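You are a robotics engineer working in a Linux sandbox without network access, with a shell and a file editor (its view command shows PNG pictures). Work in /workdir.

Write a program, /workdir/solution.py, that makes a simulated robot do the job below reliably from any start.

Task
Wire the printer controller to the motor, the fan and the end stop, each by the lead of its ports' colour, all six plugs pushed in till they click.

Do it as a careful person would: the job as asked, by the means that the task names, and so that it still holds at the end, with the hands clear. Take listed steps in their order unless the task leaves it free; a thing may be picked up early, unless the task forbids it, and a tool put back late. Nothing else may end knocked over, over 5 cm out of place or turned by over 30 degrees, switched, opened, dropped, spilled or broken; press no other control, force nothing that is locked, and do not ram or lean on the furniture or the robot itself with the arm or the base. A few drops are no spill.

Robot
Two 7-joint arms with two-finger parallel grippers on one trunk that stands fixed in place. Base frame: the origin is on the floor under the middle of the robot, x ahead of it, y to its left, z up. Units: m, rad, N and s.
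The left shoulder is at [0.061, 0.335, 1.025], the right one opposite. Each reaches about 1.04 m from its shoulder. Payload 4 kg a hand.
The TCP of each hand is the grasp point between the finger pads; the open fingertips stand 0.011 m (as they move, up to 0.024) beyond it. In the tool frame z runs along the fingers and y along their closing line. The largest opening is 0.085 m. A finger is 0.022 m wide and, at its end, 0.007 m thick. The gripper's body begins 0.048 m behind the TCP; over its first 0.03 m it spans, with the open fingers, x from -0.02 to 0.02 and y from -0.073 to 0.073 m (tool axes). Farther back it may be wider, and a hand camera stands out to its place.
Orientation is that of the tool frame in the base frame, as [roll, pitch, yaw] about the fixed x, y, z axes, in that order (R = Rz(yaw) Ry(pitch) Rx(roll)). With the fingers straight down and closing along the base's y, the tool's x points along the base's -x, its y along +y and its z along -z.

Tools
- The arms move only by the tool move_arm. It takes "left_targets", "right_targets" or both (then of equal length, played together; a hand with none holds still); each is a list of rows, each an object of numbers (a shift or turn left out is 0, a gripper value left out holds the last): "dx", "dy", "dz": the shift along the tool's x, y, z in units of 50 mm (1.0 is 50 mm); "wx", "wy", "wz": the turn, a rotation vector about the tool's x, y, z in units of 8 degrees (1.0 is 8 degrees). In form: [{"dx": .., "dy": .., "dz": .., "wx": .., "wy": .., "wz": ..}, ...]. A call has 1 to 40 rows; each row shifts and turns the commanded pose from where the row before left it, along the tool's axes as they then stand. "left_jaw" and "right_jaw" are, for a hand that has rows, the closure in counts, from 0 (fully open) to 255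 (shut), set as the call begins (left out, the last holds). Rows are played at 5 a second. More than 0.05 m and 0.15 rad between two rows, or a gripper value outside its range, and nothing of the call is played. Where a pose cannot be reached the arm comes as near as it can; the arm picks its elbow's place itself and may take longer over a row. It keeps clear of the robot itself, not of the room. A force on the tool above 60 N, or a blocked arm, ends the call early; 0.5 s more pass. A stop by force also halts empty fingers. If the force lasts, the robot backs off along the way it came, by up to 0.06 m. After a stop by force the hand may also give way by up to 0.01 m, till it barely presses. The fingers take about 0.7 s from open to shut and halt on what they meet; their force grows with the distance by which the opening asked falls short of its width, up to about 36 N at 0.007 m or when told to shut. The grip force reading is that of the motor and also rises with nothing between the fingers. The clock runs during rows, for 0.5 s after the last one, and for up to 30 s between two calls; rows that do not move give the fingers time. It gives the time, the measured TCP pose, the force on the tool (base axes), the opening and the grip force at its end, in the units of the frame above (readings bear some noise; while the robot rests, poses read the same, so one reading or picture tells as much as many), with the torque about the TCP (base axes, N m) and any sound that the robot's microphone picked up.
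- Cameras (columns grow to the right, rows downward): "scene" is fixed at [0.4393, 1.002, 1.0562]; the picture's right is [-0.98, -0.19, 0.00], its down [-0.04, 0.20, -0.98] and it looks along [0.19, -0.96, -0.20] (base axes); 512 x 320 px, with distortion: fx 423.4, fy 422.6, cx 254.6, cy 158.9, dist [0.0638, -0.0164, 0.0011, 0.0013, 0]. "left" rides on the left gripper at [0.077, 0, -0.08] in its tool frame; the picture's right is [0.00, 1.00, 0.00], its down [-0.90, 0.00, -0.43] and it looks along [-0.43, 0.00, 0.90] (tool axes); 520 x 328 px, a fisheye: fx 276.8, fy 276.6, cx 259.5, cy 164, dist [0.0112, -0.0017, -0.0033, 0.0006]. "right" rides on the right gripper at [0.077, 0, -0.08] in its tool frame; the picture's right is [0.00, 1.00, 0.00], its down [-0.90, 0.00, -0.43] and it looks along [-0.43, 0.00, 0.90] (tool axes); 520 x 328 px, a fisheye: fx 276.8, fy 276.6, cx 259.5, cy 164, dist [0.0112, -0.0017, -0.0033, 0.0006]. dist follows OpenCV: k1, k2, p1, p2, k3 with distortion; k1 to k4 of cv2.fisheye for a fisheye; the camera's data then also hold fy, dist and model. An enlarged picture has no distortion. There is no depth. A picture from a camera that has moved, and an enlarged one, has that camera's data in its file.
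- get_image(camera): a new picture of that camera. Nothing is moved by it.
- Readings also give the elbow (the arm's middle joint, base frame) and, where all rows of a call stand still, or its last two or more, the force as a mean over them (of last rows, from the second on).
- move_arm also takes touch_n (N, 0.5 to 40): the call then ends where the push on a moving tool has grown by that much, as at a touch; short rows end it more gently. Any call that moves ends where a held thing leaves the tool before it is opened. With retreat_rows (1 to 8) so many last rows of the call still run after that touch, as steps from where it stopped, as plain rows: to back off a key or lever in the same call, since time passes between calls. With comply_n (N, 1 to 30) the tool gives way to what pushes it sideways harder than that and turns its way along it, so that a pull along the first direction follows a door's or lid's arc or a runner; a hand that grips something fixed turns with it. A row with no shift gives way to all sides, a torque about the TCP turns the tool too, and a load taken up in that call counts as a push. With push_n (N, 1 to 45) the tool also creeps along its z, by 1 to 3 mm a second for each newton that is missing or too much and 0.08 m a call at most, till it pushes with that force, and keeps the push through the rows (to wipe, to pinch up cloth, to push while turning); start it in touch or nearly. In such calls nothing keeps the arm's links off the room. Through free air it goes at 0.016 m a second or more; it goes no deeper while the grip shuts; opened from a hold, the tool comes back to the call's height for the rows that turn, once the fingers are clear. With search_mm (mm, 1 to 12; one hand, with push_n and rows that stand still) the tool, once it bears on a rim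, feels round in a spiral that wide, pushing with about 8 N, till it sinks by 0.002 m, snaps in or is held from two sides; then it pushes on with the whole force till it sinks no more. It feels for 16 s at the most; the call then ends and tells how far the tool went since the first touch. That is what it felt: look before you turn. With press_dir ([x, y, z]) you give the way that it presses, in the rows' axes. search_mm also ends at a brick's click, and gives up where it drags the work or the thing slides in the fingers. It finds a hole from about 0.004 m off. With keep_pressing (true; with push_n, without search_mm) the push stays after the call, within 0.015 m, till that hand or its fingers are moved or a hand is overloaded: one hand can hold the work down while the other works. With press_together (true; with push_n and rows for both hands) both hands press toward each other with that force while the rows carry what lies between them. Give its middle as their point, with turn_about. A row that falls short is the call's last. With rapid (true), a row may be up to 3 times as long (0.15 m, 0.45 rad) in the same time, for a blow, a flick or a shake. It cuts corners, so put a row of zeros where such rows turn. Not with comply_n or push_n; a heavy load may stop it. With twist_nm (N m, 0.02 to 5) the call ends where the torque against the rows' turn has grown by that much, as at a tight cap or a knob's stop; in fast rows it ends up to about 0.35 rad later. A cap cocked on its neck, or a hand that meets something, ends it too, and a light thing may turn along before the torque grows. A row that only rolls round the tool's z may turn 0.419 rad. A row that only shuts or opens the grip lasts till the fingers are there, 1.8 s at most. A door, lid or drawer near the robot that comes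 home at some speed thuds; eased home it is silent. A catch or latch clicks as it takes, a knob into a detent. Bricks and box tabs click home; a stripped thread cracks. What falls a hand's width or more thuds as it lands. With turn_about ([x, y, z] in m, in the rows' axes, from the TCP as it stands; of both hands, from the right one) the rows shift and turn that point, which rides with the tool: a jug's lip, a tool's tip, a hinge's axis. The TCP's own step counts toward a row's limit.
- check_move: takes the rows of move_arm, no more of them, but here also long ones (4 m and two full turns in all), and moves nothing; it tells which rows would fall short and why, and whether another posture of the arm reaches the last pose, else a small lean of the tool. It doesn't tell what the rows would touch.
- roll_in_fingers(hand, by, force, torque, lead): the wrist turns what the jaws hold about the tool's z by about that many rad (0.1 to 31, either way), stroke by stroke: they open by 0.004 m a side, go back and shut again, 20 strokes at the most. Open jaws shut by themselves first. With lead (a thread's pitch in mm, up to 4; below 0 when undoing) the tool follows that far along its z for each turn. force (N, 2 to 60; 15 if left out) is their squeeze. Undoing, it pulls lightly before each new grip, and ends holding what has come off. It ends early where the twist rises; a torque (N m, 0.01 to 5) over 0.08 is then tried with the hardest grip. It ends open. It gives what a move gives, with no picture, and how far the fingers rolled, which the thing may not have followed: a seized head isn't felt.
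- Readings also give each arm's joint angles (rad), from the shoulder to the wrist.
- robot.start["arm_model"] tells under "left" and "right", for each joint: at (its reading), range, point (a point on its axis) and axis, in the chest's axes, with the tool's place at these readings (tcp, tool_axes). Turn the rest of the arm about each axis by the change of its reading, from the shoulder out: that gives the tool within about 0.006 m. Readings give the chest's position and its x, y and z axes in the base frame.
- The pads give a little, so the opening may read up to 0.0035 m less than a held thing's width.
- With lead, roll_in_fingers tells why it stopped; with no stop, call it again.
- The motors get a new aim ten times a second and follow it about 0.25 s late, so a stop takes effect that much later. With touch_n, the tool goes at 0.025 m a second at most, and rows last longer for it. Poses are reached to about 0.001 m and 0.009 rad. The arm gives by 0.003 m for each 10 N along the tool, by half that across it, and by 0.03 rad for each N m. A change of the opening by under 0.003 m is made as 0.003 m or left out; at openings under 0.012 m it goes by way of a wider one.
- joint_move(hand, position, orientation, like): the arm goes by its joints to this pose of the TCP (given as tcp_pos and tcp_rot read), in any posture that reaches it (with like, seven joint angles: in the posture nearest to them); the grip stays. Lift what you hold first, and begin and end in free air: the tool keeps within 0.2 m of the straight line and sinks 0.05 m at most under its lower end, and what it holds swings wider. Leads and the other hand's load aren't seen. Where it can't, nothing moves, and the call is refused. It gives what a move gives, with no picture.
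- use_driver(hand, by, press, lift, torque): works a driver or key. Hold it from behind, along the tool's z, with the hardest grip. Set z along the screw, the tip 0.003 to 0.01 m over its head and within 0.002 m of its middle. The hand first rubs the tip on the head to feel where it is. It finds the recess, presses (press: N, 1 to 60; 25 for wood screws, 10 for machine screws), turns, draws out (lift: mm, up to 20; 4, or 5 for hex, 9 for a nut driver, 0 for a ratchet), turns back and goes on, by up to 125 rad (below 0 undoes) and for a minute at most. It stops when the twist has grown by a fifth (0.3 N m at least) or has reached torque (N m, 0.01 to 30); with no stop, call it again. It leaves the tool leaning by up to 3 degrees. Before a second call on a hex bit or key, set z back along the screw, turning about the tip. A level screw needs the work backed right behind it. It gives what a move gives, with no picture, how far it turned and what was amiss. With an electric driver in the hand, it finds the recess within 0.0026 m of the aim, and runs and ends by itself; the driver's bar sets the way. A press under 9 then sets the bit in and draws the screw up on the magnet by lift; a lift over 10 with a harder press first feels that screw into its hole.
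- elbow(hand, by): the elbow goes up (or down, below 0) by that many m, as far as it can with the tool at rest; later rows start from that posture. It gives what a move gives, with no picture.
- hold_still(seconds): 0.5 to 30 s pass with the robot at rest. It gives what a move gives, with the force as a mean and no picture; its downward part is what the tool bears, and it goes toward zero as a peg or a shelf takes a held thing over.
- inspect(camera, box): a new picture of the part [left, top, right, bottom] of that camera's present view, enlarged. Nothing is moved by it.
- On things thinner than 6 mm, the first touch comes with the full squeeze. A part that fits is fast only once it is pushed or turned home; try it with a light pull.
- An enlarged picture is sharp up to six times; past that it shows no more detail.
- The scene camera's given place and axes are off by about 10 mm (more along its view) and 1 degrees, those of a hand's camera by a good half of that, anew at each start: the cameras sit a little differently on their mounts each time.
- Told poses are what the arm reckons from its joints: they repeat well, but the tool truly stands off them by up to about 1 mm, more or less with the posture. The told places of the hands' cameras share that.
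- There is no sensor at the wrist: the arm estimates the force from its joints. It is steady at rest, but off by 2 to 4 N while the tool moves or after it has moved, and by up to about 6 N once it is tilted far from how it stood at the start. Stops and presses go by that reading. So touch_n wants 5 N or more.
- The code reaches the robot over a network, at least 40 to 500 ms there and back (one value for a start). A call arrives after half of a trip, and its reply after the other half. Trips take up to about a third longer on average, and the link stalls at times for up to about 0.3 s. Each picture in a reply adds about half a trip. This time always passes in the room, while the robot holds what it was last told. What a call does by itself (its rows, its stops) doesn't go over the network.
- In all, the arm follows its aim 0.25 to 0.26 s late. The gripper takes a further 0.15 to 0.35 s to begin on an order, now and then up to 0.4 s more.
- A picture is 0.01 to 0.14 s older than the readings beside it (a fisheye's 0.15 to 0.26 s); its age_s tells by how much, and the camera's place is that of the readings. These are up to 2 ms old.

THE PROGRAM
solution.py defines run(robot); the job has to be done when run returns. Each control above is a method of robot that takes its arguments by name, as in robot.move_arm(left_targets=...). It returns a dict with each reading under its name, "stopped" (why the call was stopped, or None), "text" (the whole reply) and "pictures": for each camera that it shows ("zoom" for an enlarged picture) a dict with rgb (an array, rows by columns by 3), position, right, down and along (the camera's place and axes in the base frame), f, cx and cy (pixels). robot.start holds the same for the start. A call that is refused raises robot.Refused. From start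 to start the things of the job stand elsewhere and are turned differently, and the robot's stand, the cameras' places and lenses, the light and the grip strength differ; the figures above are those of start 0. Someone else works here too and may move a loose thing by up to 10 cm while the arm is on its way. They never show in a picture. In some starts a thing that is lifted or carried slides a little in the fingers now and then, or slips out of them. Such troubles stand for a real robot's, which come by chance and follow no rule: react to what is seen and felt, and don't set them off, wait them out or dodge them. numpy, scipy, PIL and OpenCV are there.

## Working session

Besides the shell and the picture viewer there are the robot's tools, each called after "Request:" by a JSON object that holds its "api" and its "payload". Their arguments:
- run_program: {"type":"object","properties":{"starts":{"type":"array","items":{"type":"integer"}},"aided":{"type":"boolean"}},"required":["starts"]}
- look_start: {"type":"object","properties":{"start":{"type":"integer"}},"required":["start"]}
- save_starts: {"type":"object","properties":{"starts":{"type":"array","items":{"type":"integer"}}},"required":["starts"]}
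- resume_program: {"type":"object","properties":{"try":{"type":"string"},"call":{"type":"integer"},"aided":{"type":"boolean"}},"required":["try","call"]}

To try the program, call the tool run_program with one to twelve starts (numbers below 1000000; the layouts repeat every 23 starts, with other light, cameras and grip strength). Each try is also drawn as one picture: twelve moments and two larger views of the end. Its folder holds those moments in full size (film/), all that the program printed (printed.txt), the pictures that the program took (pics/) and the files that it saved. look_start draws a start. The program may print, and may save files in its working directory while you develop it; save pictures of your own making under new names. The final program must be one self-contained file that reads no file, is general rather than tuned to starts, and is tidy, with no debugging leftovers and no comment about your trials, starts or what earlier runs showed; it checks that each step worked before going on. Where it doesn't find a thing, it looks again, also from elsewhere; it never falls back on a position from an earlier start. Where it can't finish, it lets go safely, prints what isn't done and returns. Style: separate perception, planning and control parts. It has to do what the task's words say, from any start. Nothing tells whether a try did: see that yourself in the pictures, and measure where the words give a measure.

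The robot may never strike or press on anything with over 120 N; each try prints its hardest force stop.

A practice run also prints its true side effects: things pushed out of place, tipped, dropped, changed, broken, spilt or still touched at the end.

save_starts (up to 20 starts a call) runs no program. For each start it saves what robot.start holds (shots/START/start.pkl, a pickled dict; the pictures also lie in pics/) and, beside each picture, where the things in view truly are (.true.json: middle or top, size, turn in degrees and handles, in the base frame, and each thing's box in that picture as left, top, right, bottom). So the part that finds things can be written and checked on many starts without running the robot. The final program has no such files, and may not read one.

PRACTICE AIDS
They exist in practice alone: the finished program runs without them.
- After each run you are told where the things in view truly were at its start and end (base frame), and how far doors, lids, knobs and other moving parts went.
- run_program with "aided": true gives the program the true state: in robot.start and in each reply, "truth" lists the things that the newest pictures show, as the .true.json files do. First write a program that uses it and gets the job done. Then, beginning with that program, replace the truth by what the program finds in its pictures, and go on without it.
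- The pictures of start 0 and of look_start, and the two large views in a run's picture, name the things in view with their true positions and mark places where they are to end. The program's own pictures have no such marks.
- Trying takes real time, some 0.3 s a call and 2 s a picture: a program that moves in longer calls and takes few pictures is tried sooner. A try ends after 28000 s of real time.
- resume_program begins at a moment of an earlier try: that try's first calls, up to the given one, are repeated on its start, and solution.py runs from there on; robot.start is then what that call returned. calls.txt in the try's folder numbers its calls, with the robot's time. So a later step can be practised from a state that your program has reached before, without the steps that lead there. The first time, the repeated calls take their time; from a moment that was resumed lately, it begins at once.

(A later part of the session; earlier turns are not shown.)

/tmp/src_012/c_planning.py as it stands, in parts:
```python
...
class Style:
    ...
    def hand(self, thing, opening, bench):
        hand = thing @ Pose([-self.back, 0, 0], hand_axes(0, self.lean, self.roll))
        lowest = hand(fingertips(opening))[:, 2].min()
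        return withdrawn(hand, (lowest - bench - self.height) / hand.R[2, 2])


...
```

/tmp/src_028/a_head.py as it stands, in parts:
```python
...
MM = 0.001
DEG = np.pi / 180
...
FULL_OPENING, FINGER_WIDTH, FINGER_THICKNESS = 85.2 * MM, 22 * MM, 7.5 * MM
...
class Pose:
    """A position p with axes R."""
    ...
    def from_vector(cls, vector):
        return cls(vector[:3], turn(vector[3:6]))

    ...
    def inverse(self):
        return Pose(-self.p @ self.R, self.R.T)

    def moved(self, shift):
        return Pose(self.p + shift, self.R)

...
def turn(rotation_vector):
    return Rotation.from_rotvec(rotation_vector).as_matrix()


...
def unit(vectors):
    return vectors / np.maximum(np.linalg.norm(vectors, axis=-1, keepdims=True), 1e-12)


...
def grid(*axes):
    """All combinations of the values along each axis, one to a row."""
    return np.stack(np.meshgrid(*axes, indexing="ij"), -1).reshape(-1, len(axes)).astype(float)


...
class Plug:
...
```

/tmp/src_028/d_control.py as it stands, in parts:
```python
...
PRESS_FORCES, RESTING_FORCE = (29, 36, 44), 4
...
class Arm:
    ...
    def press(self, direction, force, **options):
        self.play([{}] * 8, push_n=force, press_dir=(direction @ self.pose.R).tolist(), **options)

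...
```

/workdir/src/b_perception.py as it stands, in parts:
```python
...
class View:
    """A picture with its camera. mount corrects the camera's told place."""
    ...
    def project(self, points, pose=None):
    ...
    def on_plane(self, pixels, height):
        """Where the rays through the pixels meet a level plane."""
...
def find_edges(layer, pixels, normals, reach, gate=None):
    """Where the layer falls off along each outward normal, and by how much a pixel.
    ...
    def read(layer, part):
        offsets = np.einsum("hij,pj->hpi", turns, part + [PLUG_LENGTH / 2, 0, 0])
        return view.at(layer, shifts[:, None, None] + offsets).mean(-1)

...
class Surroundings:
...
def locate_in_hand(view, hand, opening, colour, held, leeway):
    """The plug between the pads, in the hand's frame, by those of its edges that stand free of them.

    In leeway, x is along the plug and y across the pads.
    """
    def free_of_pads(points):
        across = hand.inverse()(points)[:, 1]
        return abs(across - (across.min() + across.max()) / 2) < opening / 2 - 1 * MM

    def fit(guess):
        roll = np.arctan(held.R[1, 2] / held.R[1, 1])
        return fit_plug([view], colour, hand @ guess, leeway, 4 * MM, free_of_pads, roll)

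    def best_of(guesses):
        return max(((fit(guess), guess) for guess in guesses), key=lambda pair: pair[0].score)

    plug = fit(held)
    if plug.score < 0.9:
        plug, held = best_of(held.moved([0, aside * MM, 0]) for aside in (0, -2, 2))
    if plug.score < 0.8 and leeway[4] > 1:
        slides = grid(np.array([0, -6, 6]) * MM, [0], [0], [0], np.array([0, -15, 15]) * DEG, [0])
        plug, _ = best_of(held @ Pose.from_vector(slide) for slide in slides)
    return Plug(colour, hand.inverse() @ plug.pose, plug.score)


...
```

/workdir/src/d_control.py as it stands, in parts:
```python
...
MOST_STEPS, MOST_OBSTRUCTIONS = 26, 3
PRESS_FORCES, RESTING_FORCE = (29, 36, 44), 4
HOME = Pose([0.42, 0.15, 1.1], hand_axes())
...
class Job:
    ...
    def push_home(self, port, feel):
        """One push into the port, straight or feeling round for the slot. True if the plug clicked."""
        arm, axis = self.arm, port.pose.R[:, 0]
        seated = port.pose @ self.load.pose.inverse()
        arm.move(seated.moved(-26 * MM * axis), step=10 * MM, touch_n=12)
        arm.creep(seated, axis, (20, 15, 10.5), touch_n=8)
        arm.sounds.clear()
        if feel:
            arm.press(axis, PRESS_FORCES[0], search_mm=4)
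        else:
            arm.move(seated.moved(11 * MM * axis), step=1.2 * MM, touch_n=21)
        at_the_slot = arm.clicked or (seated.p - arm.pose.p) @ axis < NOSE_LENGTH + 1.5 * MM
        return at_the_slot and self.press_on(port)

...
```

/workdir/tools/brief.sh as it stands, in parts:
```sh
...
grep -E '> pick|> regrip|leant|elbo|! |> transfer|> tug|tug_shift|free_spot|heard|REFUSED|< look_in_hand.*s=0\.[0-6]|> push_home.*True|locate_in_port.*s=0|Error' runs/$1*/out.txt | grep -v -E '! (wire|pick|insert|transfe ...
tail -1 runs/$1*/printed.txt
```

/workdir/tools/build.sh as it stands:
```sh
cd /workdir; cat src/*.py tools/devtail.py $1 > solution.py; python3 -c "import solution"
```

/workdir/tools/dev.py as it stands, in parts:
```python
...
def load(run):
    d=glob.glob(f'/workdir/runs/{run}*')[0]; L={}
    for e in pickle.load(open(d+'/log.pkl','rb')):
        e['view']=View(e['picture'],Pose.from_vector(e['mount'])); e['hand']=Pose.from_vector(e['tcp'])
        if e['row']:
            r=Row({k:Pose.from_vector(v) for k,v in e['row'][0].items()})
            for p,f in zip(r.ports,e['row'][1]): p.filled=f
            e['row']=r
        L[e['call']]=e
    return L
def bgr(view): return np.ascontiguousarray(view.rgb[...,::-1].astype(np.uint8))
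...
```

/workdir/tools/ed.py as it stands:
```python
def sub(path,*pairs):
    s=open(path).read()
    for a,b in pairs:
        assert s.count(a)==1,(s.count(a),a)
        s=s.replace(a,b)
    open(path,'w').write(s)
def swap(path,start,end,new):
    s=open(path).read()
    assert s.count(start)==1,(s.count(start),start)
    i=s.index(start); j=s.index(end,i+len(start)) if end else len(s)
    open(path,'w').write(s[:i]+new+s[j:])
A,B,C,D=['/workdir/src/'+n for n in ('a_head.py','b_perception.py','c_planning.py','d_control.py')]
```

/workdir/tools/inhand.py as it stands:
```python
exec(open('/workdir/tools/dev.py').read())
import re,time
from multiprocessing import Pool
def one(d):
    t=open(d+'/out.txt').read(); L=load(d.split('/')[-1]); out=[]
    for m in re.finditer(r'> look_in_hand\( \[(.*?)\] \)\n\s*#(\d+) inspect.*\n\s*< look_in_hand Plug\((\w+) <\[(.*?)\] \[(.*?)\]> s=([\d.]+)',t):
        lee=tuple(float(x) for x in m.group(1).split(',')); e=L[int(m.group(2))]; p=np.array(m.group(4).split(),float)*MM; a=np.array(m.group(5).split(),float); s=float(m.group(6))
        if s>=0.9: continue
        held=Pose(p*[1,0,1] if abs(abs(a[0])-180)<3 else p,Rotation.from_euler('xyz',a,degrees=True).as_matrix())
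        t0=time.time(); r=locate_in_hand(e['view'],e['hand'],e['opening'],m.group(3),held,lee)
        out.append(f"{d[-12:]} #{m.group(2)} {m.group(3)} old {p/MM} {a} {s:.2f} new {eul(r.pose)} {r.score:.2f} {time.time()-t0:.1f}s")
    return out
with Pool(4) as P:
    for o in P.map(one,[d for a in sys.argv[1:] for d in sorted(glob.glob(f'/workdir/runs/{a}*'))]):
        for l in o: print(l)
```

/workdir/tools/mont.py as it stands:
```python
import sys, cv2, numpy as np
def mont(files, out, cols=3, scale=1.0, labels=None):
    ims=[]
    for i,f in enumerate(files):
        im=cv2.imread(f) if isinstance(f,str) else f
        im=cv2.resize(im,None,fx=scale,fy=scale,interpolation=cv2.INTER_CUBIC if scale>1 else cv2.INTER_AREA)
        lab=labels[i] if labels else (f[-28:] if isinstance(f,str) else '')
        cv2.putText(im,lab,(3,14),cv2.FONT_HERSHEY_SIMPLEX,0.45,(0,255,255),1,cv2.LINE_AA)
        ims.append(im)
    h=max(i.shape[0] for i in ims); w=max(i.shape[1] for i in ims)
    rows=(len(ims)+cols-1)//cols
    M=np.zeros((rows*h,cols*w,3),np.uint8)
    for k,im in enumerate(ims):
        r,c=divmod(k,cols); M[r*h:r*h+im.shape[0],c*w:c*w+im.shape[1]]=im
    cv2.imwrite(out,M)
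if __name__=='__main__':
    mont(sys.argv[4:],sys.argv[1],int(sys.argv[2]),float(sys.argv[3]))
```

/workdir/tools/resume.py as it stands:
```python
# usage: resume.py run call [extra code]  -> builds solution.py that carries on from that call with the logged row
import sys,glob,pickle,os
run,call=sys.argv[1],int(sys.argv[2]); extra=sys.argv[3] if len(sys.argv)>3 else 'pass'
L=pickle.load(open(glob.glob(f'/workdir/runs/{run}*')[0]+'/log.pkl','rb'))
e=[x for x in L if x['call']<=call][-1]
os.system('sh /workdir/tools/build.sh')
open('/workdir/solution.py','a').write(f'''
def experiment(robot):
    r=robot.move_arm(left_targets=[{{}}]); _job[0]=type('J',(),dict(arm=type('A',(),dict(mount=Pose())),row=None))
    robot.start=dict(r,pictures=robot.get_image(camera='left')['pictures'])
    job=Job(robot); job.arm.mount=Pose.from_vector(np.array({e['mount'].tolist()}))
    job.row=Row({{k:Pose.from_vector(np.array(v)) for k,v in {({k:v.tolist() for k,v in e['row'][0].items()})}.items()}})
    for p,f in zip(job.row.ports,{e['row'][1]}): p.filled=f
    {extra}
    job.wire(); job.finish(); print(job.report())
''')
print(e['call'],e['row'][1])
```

```bash
cd /workdir && sed -i "s|d=glob.glob(f'/workdir/runs/{run}\*')\[0\]; L={}|d=sorted(glob.glob(f'/workdir/runs/{run}*'))[0]; L={}|" tools/dev.py && python3 tools/inhand.py 028 022 | cut -c1-200
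```

```text
028_start316 #91 yellow old [-14.07  -0.52  19.8 ] [-180.   -0. -180.] 0.58 new [-14.07  -0.52  19.8 ] [-180.   -0. -180.] 0.58 0.6s
028_start316 #112 yellow old [-16.51  -0.5   19.6 ] [-146.7  -12.2  179.9] 0.76 new [-16.31  -0.52  19.43] [-146.85  -12.49 -179.94] 0.79 1.6s
028_start506 #179 yellow old [-17.52   0.03  23.34] [-179.8   15.4 -179.8] 0.53 new [-17.2    0.03  23.02] [-179.63   14.97 -179.59] 0.58 1.2s
028_start506 #248 yellow old [-15.33  -0.17  25.32] [ 180.   -12.1 -180. ] 0.53 new [-15.32  -0.17  25.32] [ 180.   -12.1 -180. ] 0.53 0.5s
028_start510 #94 red old [-16.31   1.04  24.57] [180. -12. 180.] 0.63 new [-16.32   1.04  24.57] [180. -12. 180.] 0.63 0.9s
028_start512 #49 blue old [-16.59  -0.85  25.54] [-180.   -12.1 -180. ] 0.67 new [-16.62   2.29  25.55] [-180.   -12.1 -180. ] 1.00 0.8s
028_start512 #52 blue old [-17.01  -1.06  25.35] [180.  -12.6 180. ] 0.66 new [-17.04   2.1   25.38] [-180.    -12.53  179.99] 1.00 0.4s
028_start512 #105 blue old [-17.3    1.85  25.57] [-180.   -12.1 -180. ] 0.51 new [-17.29   1.85  25.57] [-180.   -12.1 -180. ] 0.51 0.6s
028_start512 #185 yellow old [-13.33  -0.87  27.68] [180.  -18.3 180. ] 0.67 new [-13.35   2.02  27.69] [180.  -18.3 180. ] 0.98 0.9s
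028_start512 #188 yellow old [-14.23  -0.98  27.85] [179.9 -18.9 180. ] 0.72 new [-14.23   1.77  27.85] [179.85 -18.87 179.97] 1.00 0.6s
028_start512 #201 yellow old [-12.99  -1.13  26.86] [-180.   -18.7 -180. ] 0.71 new [-13.62   1.76  27.54] [-180.    -18.48 -179.99] 1.00 0.4s
028_start518 #160 red old [-9.3   0.54 19.82] [180.   20.3 180. ] 0.63 new [-9.3   0.54 19.82] [180.   20.3 180. ] 0.63 0.7s
028_start522 #48 yellow old [-16.15   0.86  17.75] [180.   19.9 180. ] 0.77 new [-16.15   0.86  17.75] [180.   19.9 180. ] 0.77 0.5s
028_start522 #146 red old [-16.7    0.25  20.12] [-140.5  -11.9 -179.9] 0.83 new [-16.75   0.26  20.16] [-140.51  -11.85 -179.95] 0.83 0.5s
028_start536 #49 blue old [-16.12  -1.7   25.16] [-180.   -11.9 -180. ] 0.65 new [-16.14   2.21  25.17] [180.  -11.9 180. ] 1.00 0.9s
028_start536 #52 blue old [-16.34  -2.2   25.97] [179.9 -12.3 180. ] 0.60 new [-16.57   1.86  26.24] [179.83 -12.25 179.92] 1.00 0.2s
028_start536 #65 blue old [-13.92  -1.25  24.43] [180.   -8.8 180. ] 0.64 new [-13.86   2.18  24.36] [-179.98   -8.79 -179.99] 1.00 0.3s
028_start536 #144 blue old [-17.55   2.1   25.48] [180.  -11.9 180. ] 0.82 new [-17.55   2.1   25.48] [180.  -11.9 180. ] 0.82 0.8s
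028_start536 #210 yellow old [-17.52   0.11  25.65] [-180.   -12.1 -180. ] 0.66 new [-17.54   2.1   25.66] [-180.   -12.1 -180. ] 0.86 0.6s
028_start536 #213 yellow old [-18.27   0.19  26.29] [-180.   -12.8 -180. ] 0.76 new [-18.3    1.95  26.31] [-179.96  -12.78 -179.97] 1.00 0.8s
022_start289 #73 yellow old [-17.03  -0.14  22.94] [-180.    -6.1 -180. ] 0.53 new [-17.03  -0.14  22.94] [-180.    -6.1 -180. ] 0.53 0.4s
022_start289 #192 red old [-6.41 -0.34 17.57] [-156.8  -13.  -179.9] 0.70 new [-6.46 -0.34 17.64] [-157.06  -13.09 -179.95] 0.70 2.3s
022_start316 #143 blue old [-16.26  -0.13  22.08] [-180.    -6.3 -180. ] 0.85 new [-16.26  -0.09  22.08] [-180.    -6.3 -180. ] 0.86 0.7s
022_start323 #48 yellow old [-24.74   0.15  23.45] [-179.8    2.5 -179.8] 0.68 new [-23.25   0.19  22.18] [-179.56    2.78 -179.51] 0.73 2.0s
022_start323 #193 yellow old [-20.47   0.13  21.97] [180.   15.3 180. ] 0.34 new [-25.74   3.02  18.98] [179.97  32.93 179.95] 0.39 2.5s
/022_start35 #152 red old [-13.38   1.15  18.63] [180.   19.9 180. ] 0.76 new [-13.38   1.15  18.63] [180.   19.9 180. ] 0.76 0.6s
/022_start35 #172 red old [-8.56 -0.2  23.63] [179.9 -24.8 179.9] 0.88 new [-8.54  1.83 23.65] [179.81 -25.07 179.85] 0.96 0.3s
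/022_start35 #175 red old [-9.11 -0.29 23.11] [179.8 -24.6 179.9] 0.88 new [-9.11  1.89 23.16] [179.75 -24.91 179.88] 0.96 0.4s
022_start377 #48 yellow old [-17.01   0.04  22.9 ] [-179.9   -3.3 -179.8] 0.48 new [-16.61   0.04  22.53] [-179.77   -4.16 -179.7 ] 0.48 1.4s
022_start377 #109 red old [-17.26  -0.24  20.34] [-140.3  -12.3 -179.9] 0.87 new [-17.48  -0.24  20.54] [-140.24  -12.07 -179.89] 0.88 0.7s
/022_start38 #125 blue old [-18.51   0.19  33.37] [-180.   -25.2 -180. ] 0.72 new [-18.51   0.19  33.37] [-180.   -25.2 -180. ] 0.72 0.6s
/022_start42 #45 yellow old [-16.83  -0.82  17.94] [-180.    19.8 -180. ] 0.78 new [-16.83  -0.81  17.94] [-180.    19.8 -180. ] 0.78 0.5s
/022_start42 #220 yellow old [-17.    -0.67  25.66] [180.  -12.2 180. ] 0.55 new [-17.    -0.67  25.66] [180.  -12.2 180. ] 0.55 0.3s
022_start430 #46 yellow old [-15.7    0.48  17.83] [-180.    20.1 -180. ] 0.77 new [-15.7    0.48  17.83] [-180.    20.1 -180. ] 0.77 0.3s
022_start430 #95 yellow old [-16.71   0.45  21.59] [-146.3  -13.8  179.9] 0.84 new [-16.56   0.43  21.46] [-146.42  -13.95 -179.98] 0.83 0.4s
022_start430 #139 red old [-15.44   0.2   17.91] [-152.4  -14.3 -179.7] 0.72 new [-15.93   0.22  18.39] [-152.39  -13.68 -179.77] 0.74 1.3s
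/022_start45 #120 red old [-16.03   0.02  20.57] [-140.1  -13.3 -179.9] 0.77 new [-14.83  -0.08  19.4 ] [-140.3   -14.9  -179.97] 0.77 1.4s
022_start458 #109 yellow old [-17.58  -0.32  20.07] [-145.8  -11.3 -180. ] 0.77 new [-17.69  -0.32  20.17] [-145.79  -11.13 -179.88] 0.77 1.2s
022_start458 #239 red old [-15.27  -0.04  19.09] [-150.9  -13.2 -179.7] 0.74 new [-11.74   0.18  15.7 ] [-147.    -14.75  172.95] 0.76 0.8s
```

```bash
cd /workdir && python3 - <<'E'
exec(open('/workdir/tools/dev.py').read())
L=load('028_start536'); ks=sorted(L); print(ks[:20])
L2=load('028_start512'); 
ims=[bgr(L[ks[0]]['view']),bgr(L[49]['view']),bgr(L2[sorted(L2)[0]]['view']),bgr(L2[49]['view'])]
ims=[cv2.resize(i,None,fx=420/i.shape[0],fy=420/i.shape[0]) for i in ims]
cv2.imwrite('view/a.png',np.vstack([np.hstack(ims[:2]),np.hstack(ims[2:])]))
E
```

```text
[10, 12, 14, 16, 18, 20, 22, 24, 27, 29, 31, 33, 35, 37, 39, 41, 43, 49, 52, 65]
```

View /workdir/view/a.png

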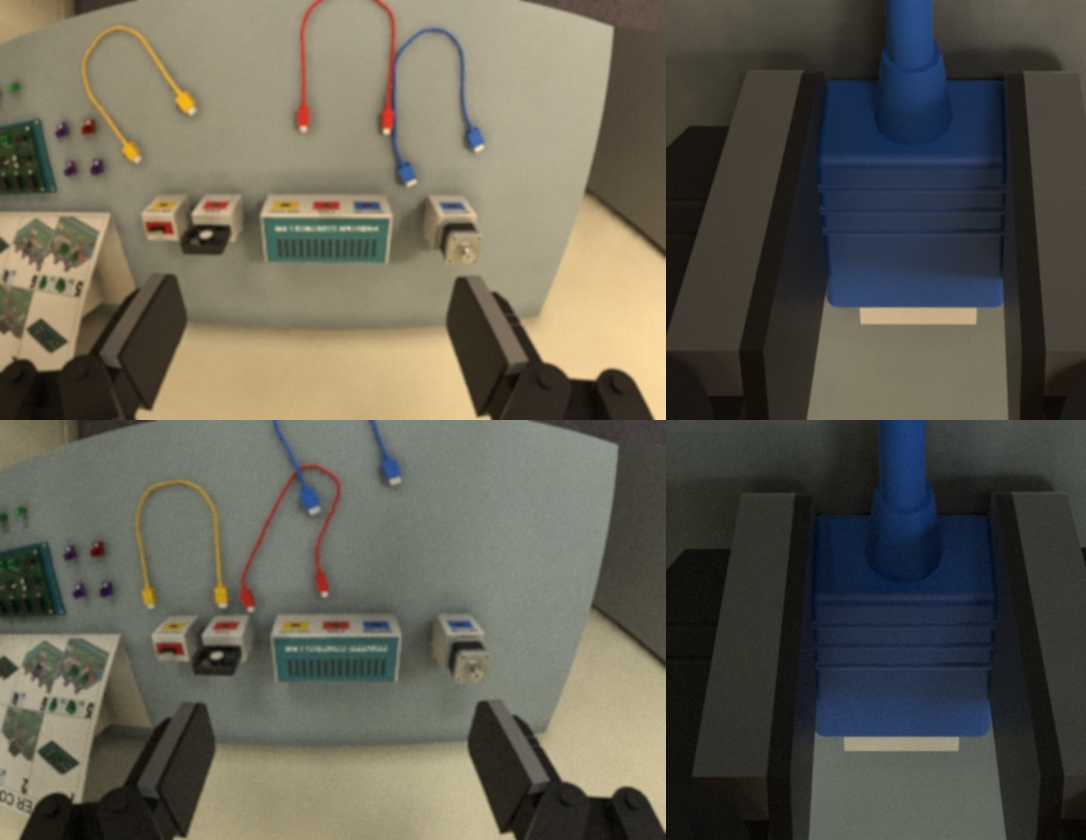

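```bash
cd /workdir && python3 - <<'E'
import re,glob,numpy as np
ys=[]
for d in sorted(glob.glob('runs/0*_start*')):
    try: t=open(d+'/out.txt').read()
    except: continue
    m=re.findall(r'look_in_hand Plug\((\w+) <\[\s*(\S+)\s+(\S+)\s+(\S+)\s*\] \[\s*(\S+)\s+(\S+)\s+(\S+)\s*\]> s=([\d.]+)',t)
    if not m or 'calibrate' not in t: continue
    up=[(float(x[2]),float(x[7])) for x in m if abs(abs(float(x[4]))-180)<3]
    good=[y for y,s in up if s>0.85]
    if good: ys.append((round(float(np.median(good)),1),d[5:]))
print(len(ys)); print(sorted(ys))
E
```

```text
69
[(-0.7, '022_start42'), (-0.6, '011_start0'), (-0.6, '017_start173'), (-0.6, '018_start39'), (-0.6, '018_start43'), (-0.5, '018_start38'), (-0.5, '018_start42'), (-0.5, '020_start42'), (-0.4, '020_start230'), (-0.3, '016_start0'), (-0.3, '017_start149'), (-0.3, '018_start27'), (-0.3, '022_start323'), (-0.3, '022_start38'), (-0.2, '020_start289'), (-0.2, '020_start38'), (-0.2, '022_start289'), (-0.2, '022_start316'), (-0.2, '022_start353'), (-0.2, '028_start316'), (-0.1, '011_start1'), (-0.1, '011_start4'), (-0.1, '016_start5'), (-0.1, '020_start27'), (-0.1, '022_start458'), (-0.0, '012_start1'), (0.1, '018_start44'), (0.1, '018_start49'), (0.1, '020_start49'), (0.1, '028_start503'), (0.1, '028_start506'), (0.2, '014_start9'), (0.2, '016_start13'), (0.2, '018_start41'), (0.2, '020_start316'), (0.2, '022_start377'), (0.2, '028_start517'), (0.3, '014_start1'), (0.3, '015_start1'), (0.3, '017_start125'), (0.3, '018_start29'), (0.3, '028_start522'), (0.4, '012_start9'), (0.4, '018_start45'), (0.4, '020_start41'), (0.4, '022_start45'), (0.4, '028_start508'), (0.5, '011_start9'), (0.5, '016_start17'), (0.5, '017_start198'), (0.5, '020_start45'), (0.5, '028_start401'), (0.6, '017_start26'), (0.6, '028_start520'),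 (0.7, '017_start100'), (0.7, '017_start52'), (0.7, '020_start258'), (0.7, '022_start430'), (0.8, '015_start9'), (0.8, '018_start25'), (0.9, '017_start76'), (0.9, '020_start25'), (0.9, '022_start35'), (0.9, '028_start510'), (0.9, '028_start518'), (1.0, '018_start35'), (1.0, '020_start35'), (1.9, '028_start512'), (2.2, '028_start536')]
```

```bash
cd /workdir && cat > tools/fing.py <<'E'
exec(open('/workdir/tools/dev.py').read())
import re
def pad_edges(view, hand):
    out=[]
    for side in (-1,1):
        points = grid([-FINGER_WIDTH/2],[side*FULL_OPENING/2],np.arange(-14,7,1.5)*MM)
        pixels = view.project(hand(points))
        normals = unit(view.project(hand(points-[0,side*MM,0]))-pixels)
        edge,merit=find_edges(-np.log(view.brightness+8), pixels, normals, 20)
        out.append(edge)
    return np.array(out)
def aside(view,hand,mount,edges):
    v=View.__new__(View); v.__dict__.update(view.__dict__)
    sideways=Pose(R=turn([0,-np.pi/2,0]))   # z of this frame = hand x
    v.pose=sideways@hand.inverse()@view.told@mount
    return v.on_plane(edges,-FINGER_WIDTH/2)[...,1]
for d in sorted(glob.glob('runs/028_start*')+glob.glob('runs/022_start*')+glob.glob('runs/018_start*')):
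    t=open(d+'/out.txt').read()
    m=re.findall(r'look_in_hand Plug\((\w+) <\[\s*(\S+)\s+(\S+)\s+(\S+)\s*\] \[\s*(\S+)\s+(\S+)\s+(\S+)\s*\]> s=([\d.]+)',t)
    good=[float(x[2]) for x in m if abs(abs(float(x[4]))-180)<3 and float(x[7])>0.85]
    L=load(d[5:]); ks=sorted(L); e=L[ks[0]]; mount=Pose.from_vector(L[ks[-1]]['mount'])
    ed=pad_edges(e['view'],e['hand']); y=aside(e['view'],e['hand'],mount,ed)/MM
    print(d[5:], 'inhand %.2f'%np.median(good), 'fingers %.2f'%np.median(y,1).mean(), 'half %.1f'%(np.diff(np.median(y,1))[0]/2), 'sd',y.std(1).round(2))
E
python3 tools/fing.py
```

```text
018_start25 inhand 0.76 fingers 0.76 half 43.1 sd [0.04 0.04]
018_start27 inhand -0.31 fingers -0.49 half 43.5 sd [0.11 0.08]
018_start29 inhand 0.33 fingers 0.34 half 43.2 sd [0.04 0.04]
018_start35 inhand 1.01 fingers 0.75 half 43.3 sd [0.06 0.04]
018_start38 inhand -0.50 fingers -0.88 half 43.2 sd [0.04 0.04]
018_start39 inhand -0.57 fingers -0.12 half 42.6 sd [0.04 0.03]
018_start41 inhand 0.20 fingers -0.54 half 43.0 sd [0.03 0.14]
018_start42 inhand -0.54 fingers -1.47 half 43.0 sd [0.04 3.45]
018_start43 inhand -0.59 fingers -1.13 half 42.4 sd [0.04 0.03]
018_start44 inhand 0.09 fingers 0.39 half 42.4 sd [0.04 0.04]
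018_start45 inhand 0.36 fingers -6.57 half 38.7 sd [3.56 2.02]
018_start49 inhand 0.10 fingers 0.11 half 42.7 sd [0.05 0.1 ]
022_start289 inhand -0.18 fingers 0.20 half 43.0 sd [2.59 0.09]
022_start316 inhand -0.22 fingers 0.02 half 42.6 sd [0.21 0.7 ]
022_start323 inhand -0.29 fingers -0.28 half 42.8 sd [0.84 0.84]
022_start35 inhand 0.87 fingers 0.99 half 43.1 sd [0.06 0.04]
022_start353 inhand -0.24 fingers 0.06 half 42.4 sd [0.09 1.11]
022_start377 inhand 0.17 fingers 0.05 half 42.9 sd [0.04 0.03]
022_start38 inhand -0.31 fingers -0.85 half 43.3 sd [0.05 0.04]
022_start401 inhand nan fingers -0.49 half 42.6 sd [0.03 4.08]
022_start42 inhand -0.70 fingers -1.46 half 43.4 sd [0.04 4.42]
022_start430 inhand 0.67 fingers 0.50 half 42.9 sd [0.05 0.04]
022_start45 inhand 0.35 fingers -6.68 half 38.9 sd [3.59 2.14]
022_start458 inhand -0.07 fingers 0.72 half 42.5 sd [0.04 3.29]
028_start316 inhand -0.22 fingers 0.10 half 42.8 sd [0.2  1.22]
028_start401 inhand 0.46 fingers 0.54 half 42.5 sd [0.03 4.28]
028_start503 inhand 0.08 fingers -0.54 half 42.7 sd [0.03 0.05]
028_start506 inhand 0.15 fingers -0.13 half 42.7 sd [0.06 0.08]
028_start508 inhand 0.39 fingers -0.24 half 43.2 sd [0.03 0.06]
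028_start510 inhand 0.87 fingers 0.31 half 43.2 sd [0.04 0.04]
028_start512 inhand 1.93 fingers 2.03 half 43.2 sd [0.2  0.09]
028_start517 inhand 0.25 fingers 0.25 half 42.5 sd [0.13 0.07]
028_start518 inhand 0.88 fingers 0.55 half 42.8 sd [0.04 0.04]
028_start520 inhand 0.56 fingers 0.21 half 42.7 sd [0.06 0.99]
028_start522 inhand 0.34 fingers 0.72 half 42.8 sd [0.06 0.17]
028_start536 inhand 2.16 fingers 2.03 half 42.5 sd [0.21 0.02]
numpy/_core/fromnumeric.py:3860: RuntimeWarning: Mean of empty slice.
  return _methods._mean(a, axis=axis, dtype=dtype,
numpy/_core/_methods.py:144: RuntimeWarning: invalid value encountered in scalar divide
  ret = ret.dtype.type(ret / rcount)
```

```bash
cd /workdir && python3 - <<'E'
exec(open('/workdir/tools/ed.py').read())
swap(B,'    def best_of(guesses):','    return Plug(colour, hand.inverse() @ plug.pose, plug.score)','''    def best_of(first, others):
        """The fit from the first guess, unless another is clearly better."""
        return max([first, *map(fit, others)], key=lambda plug: plug.score + 0.05 * (plug is first))

    plug = fit(held)
    if plug.score < 0.9:
        plug = best_of(plug, (held.moved([0, aside * MM, 0]) for aside in (-2, 2)))
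    if plug.score < 0.8 and leeway[4] > 1:
        plug = best_of(plug, (Pose(held([along * MM, 0, 0]), turn([0, pitch * DEG, 0]) @ held.R)
                              for along, pitch in grid([0, -6, 6], [0, -15, 15])))
''')
sub(D,('PRESS_FORCES, RESTING_FORCE = (29, 36, 44), 4','PRESS_FORCES, FEELING_FORCE, RESTING_FORCE = (29, 36, 44), 12, 4'),
 ('arm.press(axis, PRESS_FORCES[0], search_mm=4)','arm.press(axis, FEELING_FORCE, search_mm=4)'))
E
python3 tools/inhand.py 028 022 | awk '{print}' | cut -c1-200 | python3 -c "
import sys,re
for l in sys.stdin:
    s=re.findall(r'\] (\d\.\d\d)',l)
    if abs(float(s[0])-float(s[1]))>0.02: print(l,end='')"
grep -n -E '^5[0-3][ :.]' runs/028_start536/calls.txt | cut -c1-150
python3 tools/resume.py 028_start536 52 "port=job.port=job.row.ports[3]; job.taken=Plug('blue',port.pose); true=Pose(np.array([-16.57,1.86,26.24])*MM,Rotation.from_euler('xyz',[180,-12.25,180],degrees=True).as_matrix()); job.load=Plug('blue',true)
    for off in ([0,-3.5,0],[0,0,3],[0,2.5,-2]):
        job.load=job.look_in_hand((3,1,3,.3,8,.3)); keep=job.load.pose; job.load.pose=keep.moved(np.array(off)*MM); job.push_home(port,True); job.draw_out(port); job.load.pose=keep; job.arm.move(port.pose@Pose([-0.055,0,0])@keep.inverse(),step=5*MM)
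    job.insert(port); return"
```

```text
028_start316 #112 yellow old [-16.51  -0.5   19.6 ] [-146.7  -12.2  179.9] 0.76 new [-15.99  -0.53  19.16] [-146.9   -12.92 -179.94] 0.98 1.8s
028_start506 #179 yellow old [-17.52   0.03  23.34] [-179.8   15.4 -179.8] 0.53 new [-17.3    0.03  23.06] [-179.61   16.99 -179.52] 0.55 1.1s
028_start512 #49 blue old [-16.59  -0.85  25.54] [-180.   -12.1 -180. ] 0.67 new [-16.62   2.29  25.55] [-180.   -12.1 -180. ] 1.00 0.4s
028_start512 #52 blue old [-17.01  -1.06  25.35] [180.  -12.6 180. ] 0.66 new [-17.04   2.1   25.38] [-180.    -12.53  179.99] 1.00 0.2s
028_start512 #185 yellow old [-13.33  -0.87  27.68] [180.  -18.3 180. ] 0.67 new [-13.35   2.02  27.69] [180.  -18.3 180. ] 0.98 0.4s
028_start512 #188 yellow old [-14.23  -0.98  27.85] [179.9 -18.9 180. ] 0.72 new [-14.23   1.77  27.85] [179.85 -18.87 179.97] 1.00 0.4s
028_start512 #201 yellow old [-12.99  -1.13  26.86] [-180.   -18.7 -180. ] 0.71 new [-13.62   1.76  27.54] [-180.    -18.48 -179.99] 1.00 0.5s
028_start536 #49 blue old [-16.12  -1.7   25.16] [-180.   -11.9 -180. ] 0.65 new [-16.14   2.21  25.17] [180.  -11.9 180. ] 1.00 0.4s
028_start536 #52 blue old [-16.34  -2.2   25.97] [179.9 -12.3 180. ] 0.60 new [-16.57   1.86  26.24] [179.83 -12.25 179.92] 1.00 0.2s
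028_start536 #65 blue old [-13.92  -1.25  24.43] [180.   -8.8 180. ] 0.64 new [-13.86   2.18  24.36] [-179.98   -8.79 -179.99] 1.00 0.2s
028_start536 #210 yellow old [-17.52   0.11  25.65] [-180.   -12.1 -180. ] 0.66 new [-17.54   2.1   25.66] [-180.   -12.1 -180. ] 0.86 0.3s
028_start536 #213 yellow old [-18.27   0.19  26.29] [-180.   -12.8 -180. ] 0.76 new [-18.3    1.95  26.31] [-179.96  -12.78 -179.97] 1.00 0.3s
/022_start35 #172 red old [-8.56 -0.2  23.63] [179.9 -24.8 179.9] 0.88 new [-8.54  1.83 23.65] [179.81 -25.07 179.85] 0.96 0.3s
/022_start35 #175 red old [-9.11 -0.29 23.11] [179.8 -24.6 179.9] 0.88 new [-9.11  1.89 23.16] [179.75 -24.91 179.88] 0.96 0.2s
022_start377 #48 yellow old [-17.01   0.04  22.9 ] [-179.9   -3.3 -179.8] 0.48 new [-16.92   0.06  22.87] [-179.75   -2.54 -179.61] 0.44 2.3s
022_start430 #95 yellow old [-16.71   0.45  21.59] [-146.3  -13.8  179.9] 0.84 new [-16.64   0.44  21.54] [-146.37  -13.83  179.99] 0.82 0.2s
022_start430 #139 red old [-15.44   0.2   17.91] [-152.4  -14.3 -179.7] 0.72 new [-15.93   0.22  18.39] [-152.39  -13.68 -179.77] 0.74 0.6s
022_start458 #239 red old [-15.27  -0.04  19.09] [-150.9  -13.2 -179.7] 0.74 new [-13.49  -0.07  17.49] [-151.59  -16.   -179.79] 0.80 0.6s
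50:50 128.5 s move_arm
51:51 133.7 s move_arm
52:52 133.9 s inspect
53:53 136.9 s move_arm
52 [False, False, False, False, False, False]
```

Request:
{"api": "resume_program", "payload": {"try": "028_start536", "call": 52}}

```text
start 536: the program ran to its end; ended at 265 s after 46 calls; force stops 0; side effects: none; picture: runs/029_start536/film.png
truly, at the start (base frame, m): blue lead middle [0.6, 0.399, 0.743]; blue plug middle [0.664, 0.468, 0.745], turned -60.0 degrees; blue plug middle [0.715, 0.381, 0.745], turned -60.0 degrees; red lead middle [0.55, 0.304, 0.743]; red plug middle [0.646, 0.353, 0.745], turned -91.0 degrees; red plug middle [0.644, 0.253, 0.745], turned -91.0 degrees; yellow lead middle [0.57, 0.007, 0.743]; yellow plug middle [0.619, 0.105, 0.745], turned -57.0 degrees; yellow plug middle [0.68, 0.013, 0.745], turned -57.0 degrees; two way terminal block middle [0.558, -0.2, 0.75], turned -82.0 degrees; red stepper driver middle [0.638, -0.05, 0.751], turned -94.0 degrees; purple stepper driver middle [0.638, -0.105, 0.751], turned -78.0 degrees; four way terminal block middle [0.558, -0.26, 0.75], turned -96.0 degrees; purple stepper driver middle [0.698, -0.05, 0.751], turned -99.0 degrees; purple stepper driver middle [0.698, -0.105, 0.751], turned -84.0 degrees; finned heat sink middle [0.558, -0.335, 0.748], turned -85.0 degrees
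truly, at the end (base frame, m): blue lead middle [0.637, 0.429, 0.751]; blue plug middle [0.736, 0.44, 0.774], turned -90.0 degrees; blue plug middle [0.716, 0.382, 0.745], turned -69.0 degrees; red lead middle [0.55, 0.304, 0.743]; red plug middle [0.646, 0.353, 0.745], turned -91.0 degrees; red plug middle [0.644, 0.253, 0.745], turned -91.0 degrees; yellow lead middle [0.57, 0.007, 0.743]; yellow plug middle [0.619, 0.105, 0.745], turned -57.0 degrees; yellow plug middle [0.68, 0.013, 0.745], turned -57.0 degrees; finned heat sink middle [0.558, -0.335, 0.748], turned -85.0 degrees; four way terminal block middle [0.558, -0.26, 0.75], turned -96.0 degrees
```

```bash
cd /workdir && grep -E 'push_n|push_home|look_in_hand Plug' runs/029_start536/out.txt | sed -E 's/ q \[.*\] e \[[^]]*\]//; s/.press_dir.: \[[^]]*\]//' | cut -c1-330
```

```text
 < look_in_hand Plug(blue <[-16.4    2.04  26.27] [179.9 -12.4 179.9]> s=1.00)
 > push_home( motor/blue True )
   #8 t157 move 8 {'push_n': 12, , 'search_mm': 4} <[722.7 439.1 796.7] [ 178.7   11.9 -180. ]> F [-2.0, -0.5, 1.4] o 18.0 the left tool went since the first touch: [0.0013, -0.0038, 0.0003] stopped in row 8 (left hand): it sank and bears again, or is held from two sides; the commanded pose is now the measured one
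     #9 t159 move 8 {'push_n': 29, } <[729.1 439.6 796.8] [ 179.    10.5 -179.9]> F [-28.8, -2.9, 7.7] o 18.0 heard: snap
     #10 t161 move 8 {'push_n': 4, } <[728.7 439.4 796.3] [ 178.6   11.8 -179.9]> F [-3.2, 2.0, 0.0] o 18.0
 < push_home True
 < look_in_hand Plug(blue <[-15.9    2.09  26.44] [179.9 -13.9 179.9]> s=1.00)
 > push_home( motor/blue True )
   #19 t192 move 8 {'push_n': 12, , 'search_mm': 4} <[722.6 440.4 795.8] [-178.8   13.3 -179.7]> F [-1.2, 0.0, 3.9] o 18.0 the left tool went since the first touch: [0.0014, 0.0006, -0.0039] stopped in row 8 (left hand): it sank and bears again, or is held from two sides; the commanded pose is now the measured one
     #20 t194 move 8 {'push_n': 29, } <[728.8 440.8 796.1] [-178.6   12.  -179.6]> F [-28.1, -3.0, 10.0] o 18.0 heard: snap
     #21 t196 move 8 {'push_n': 4, } <[728.3 440.7 795.7] [-178.9   13.1 -179.7]> F [-4.3, 0.0, 2.7] o 18.0
 < push_home True
 < look_in_hand Plug(blue <[-16.16   2.21  26.24] [179.9 -12.7 179.9]> s=1.00)
 > push_home( motor/blue True )
   #30 t226 move 8 {'push_n': 12, , 'search_mm': 4} <[723.3 439.9 795.5] [-179.8   11.8  179.8]> F [-2.1, 0.1, 0.7] o 18.0 the left tool went since the first touch: [0.0013, 0.0028, 0.0015] stopped in row 8 (left hand): it sank and bears again, or is held from two sides; the commanded pose is now the measured one
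     #31 t228 move 8 {'push_n': 29, } <[729.7 440.6 796. ] [-179.5   10.3 -179.9]> F [-29.1, -3.3, 9.8] o 18.0 heard: snap
     #32 t230 move 8 {'push_n': 4, } <[729.2 440.4 795.6] [-179.9   11.8  179.9]> F [-3.4, 1.8, 4.3] o 18.0
 < push_home True
     < look_in_hand Plug(blue <[-15.97   2.56  25.37] [179.9 -11.3 179.9]> s=1.00)
   > push_home( motor/blue feel=False)
       #43 t258 move 8 {'push_n': 29, } <[729.6 440.4 795.9] [-179.8   11.2 -179.8]> F [-28.5, -3.9, 5.4] o 18.0 heard: snap
       #44 t260 move 8 {'push_n': 4, } <[729.  440.5 795.3] [ 179.9   12.5 -179.9]> F [-3.3, 0.2, -0.5] o 18.0
   < push_home True
```

```bash
cd /workdir && for r in 017 018 020 022 028; do for f in runs/${r}_start*/printed.txt; do grep -H -E 'Setback|Stopped|Not done' $f; done; done | sed 's|runs/||; s|/printed.txt||' | cut -c1-140; grep -h 'side effects' -r runs/028_start316/*.txt | head -2
```

```text
017_start173:Setback: the red lead did not come up freely.
017_start173:Setback: the fingers came down on something.
017_start173:Setback: the red plug was not found on a close look.
017_start173:Setback: the red plug was not found on a close look.
017_start173:Setback: the red plug was not found on a close look.
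017_start173:Setback: the red plug was not found on a close look.
017_start173:Setback: the red plug was not found on a close look.
017_start173:Setback: the red plug was not found on a close look.
017_start173:Setback: the red plug was not found on a close look.
017_start173:Setback: the red plug was not found on a close look.
017_start173:Setback: the red plug was not found on a close look.
017_start173:Not done: the fan's red port, the end stop's yellow port.
017_start26:Setback: the fingers did not close on the red plug alone.
017_start52:Stopped: 0.4010286104531696 is not a number from -0.4 to 0.4.
017_start52:Not done: the controller's blue port, the controller's red port, the end stop's yellow port.
018_start25:Setback: the red lead did not come up freely.
018_start27:Setback: the plug did not click into the motor's blue port.
018_start35:Setback: the yellow plug slid too far in the fingers.
018_start38:Setback: the red lead did not come up freely.
018_start39:Setback: the yellow plug did not stay between the fingers.
018_start41:Setback: the red plug slid too far in the fingers.
018_start42:Setback: the yellow plug did not stay between the fingers.
018_start45:Setback: the red lead did not come up freely.
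018_start49:Setback: the fingers came down on something.
018_start49:Setback: the fingers came down on something.
020_start289:Setback: the yellow plug did not stay between the fingers.
020_start289:Setback: the yellow plug slipped in the fingers.
020_start289:Setback: the fingers came down on something.
020_start289:Setback: the fingers came down on something.
020_start289:Setback: the fingers came down on something.
020_start316:Setback: the yellow plug slid too far in the fingers.
020_start316:Setback: the red plug did not stay between the fingers.
020_start316:Setback: the fingers came down on something.
020_start316:Setback: the fingers came down on something.
020_start316:Setback: the fingers came down on something.
020_start316:Setback: the fingers came down on something.
020_start316:Setback: the fingers came down on something.
020_start316:Setback: the fingers came down on something.
020_start316:Setback: the fingers came down on something.
020_start316:Setback: the fingers came down on something.
020_start316:Setback: the fingers came down on something.
020_start316:Setback: the fingers came down on something.
020_start316:Setback: the fingers came down on something.
020_start316:Setback: the fingers came down on something.
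020_start316:Setback: the fingers came down on something.
020_start316:Setback: the fingers came down on something.
020_start316:Setback: the yellow plug did not stay between the fingers.
020_start316:Setback: the yellow plug did not stay between the fingers.
020_start316:Not done: the controller's yellow port.
020_start35:Setback: the red plug was not seen well between the fingers.
020_start35:Setback: the red plug did not stay between the fingers.
020_start38:Setback: the red plug was not seen well between the fingers.
020_start38:Setback: the red plug was not seen well between the fingers.
020_start38:Setback: the red plug did not stay between the fingers.
020_start42:Setback: the yellow plug was not seen well between the fingers.
020_start42:Setback: the red plug slid too far in the fingers.
020_start42:Setback: the fingers came down on something.
020_start45:Setback: the red plug was not seen well between the fingers.
020_start49:Setback: the fingers came down on something.
020_start49:Setback: the fingers came down on something.
022_start289:Setback: the yellow plug did not stay between the fingers.
022_start289:Setback: the red plug slid too far in the fingers.
022_start316:Setback: the red plug did not stay between the fingers.
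022_start323:Setback: the yellow plug was not seen well between the fingers.
022_start35:Setback: the red plug slid too far in the fingers.
022_start35:Setback: the yellow lead did not come up freely.
022_start401:Setback: the hand was stopped on its way.
022_start401:Setback: the hand was stopped on its way.
022_start401:Setback: the hand was stopped on its way.
022_start401:Setback: the hand was stopped on its way.
022_start401:Setback: the hand was stopped on its way.
022_start401:Setback: the hand was stopped on its way.
022_start401:Setback: the hand was stopped on its way.
022_start401:Setback: the hand was stopped on its way.
022_start401:Setback: the hand was stopped on its way.
022_start401:Setback: the hand was stopped on its way.
022_start401:Setback: the hand was stopped on its way.
022_start401:Setback: the hand was stopped on its way.
022_start401:Setback: the hand was stopped on its way.
022_start401:Setback: the hand was stopped on its way.
022_start401:Setback: the hand was stopped on its way.
022_start401:Setback: the hand was stopped on its way.
022_start401:Setback: the hand was stopped on its way.
022_start401:Setback: the hand was stopped on its way.
022_start401:Setback: the hand was stopped on its way.
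022_start401:Setback: the hand was stopped on its way.
022_start401:Setback: the hand was stopped on its way.
022_start401:Setback: the hand was stopped on its way.
022_start401:Setback: the hand was stopped on its way.
022_start401:Setback: the hand was stopped on its way.
022_start401:Setback: the hand was stopped on its way.
022_start401:Setback: the hand was stopped on its way.
022_start401:Not done: the controller's blue port, the controller's red port, the controller's yellow port, the motor's blue port, the fan's
022_start430:Setback: the yellow plug did not stay between the fingers.
022_start458:Setback: the fingers came down on something.
022_start458:Setback: the yellow plug did not stay between the fingers.
022_start458:Setback: the yellow plug was not found on a close look.
022_start458:Setback: the yellow plug was not found on a close look.
022_start458:Setback: the yellow plug was not found on a close look.
028_start316:Setback: the yellow lead did not come up freely.
028_start506:Setback: the yellow plug slid too far in the fingers.
028_start518:Setback: the red plug did not stay between the fingers.
028_start518:Setback: the hand was stopped on its way.
028_start518:Setback: the fingers came down on something.
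028_start518:Setback: the red lead did not come up freely.
028_start518:Setback: the red plug did not stay between the fingers.
028_start522:Setback: the yellow plug did not stay between the fingers.
028_start536:Setback: the yellow plug was not found on a close look.
```

```bash
cd /workdir && cat src/*.py > /tmp/final.py && awk 'length>120{print FILENAME": "FNR": "length}' src/*.py; python3 -m pyflakes /tmp/final.py 2>&1 | head; python3 - <<'E'
import ast,re
s=open('/tmp/final.py').read(); t=ast.parse(s)
names=set()
for n in ast.walk(t):
    if isinstance(n,(ast.FunctionDef,ast.ClassDef)): names.add(n.name)
for n in t.body:
    if isinstance(n,ast.Assign):
        for x in ast.walk(n.targets[0]):
            if isinstance(x,ast.Name): names.add(x.id)
    if isinstance(n,(ast.Import,ast.ImportFrom)):
        for a in n.names: names.add(a.asname or a.name)
for n in sorted(names):
    if len(re.findall(r'\b'+n+r'\b',s))<2: print('unused',n)
E
```

```text
src/b_perception.py: 354: 121
src/b_perception.py: 447: 121
src/c_planning.py: 192: 123
src/c_planning.py: 239: 125
src/c_planning.py: 291: 122
src/d_control.py: 127: 123
src/d_control.py: 224: 123
python3.13: No module named pyflakes
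unused __call__
unused __matmul__
unused __post_init__
unused __str__
unused run
```

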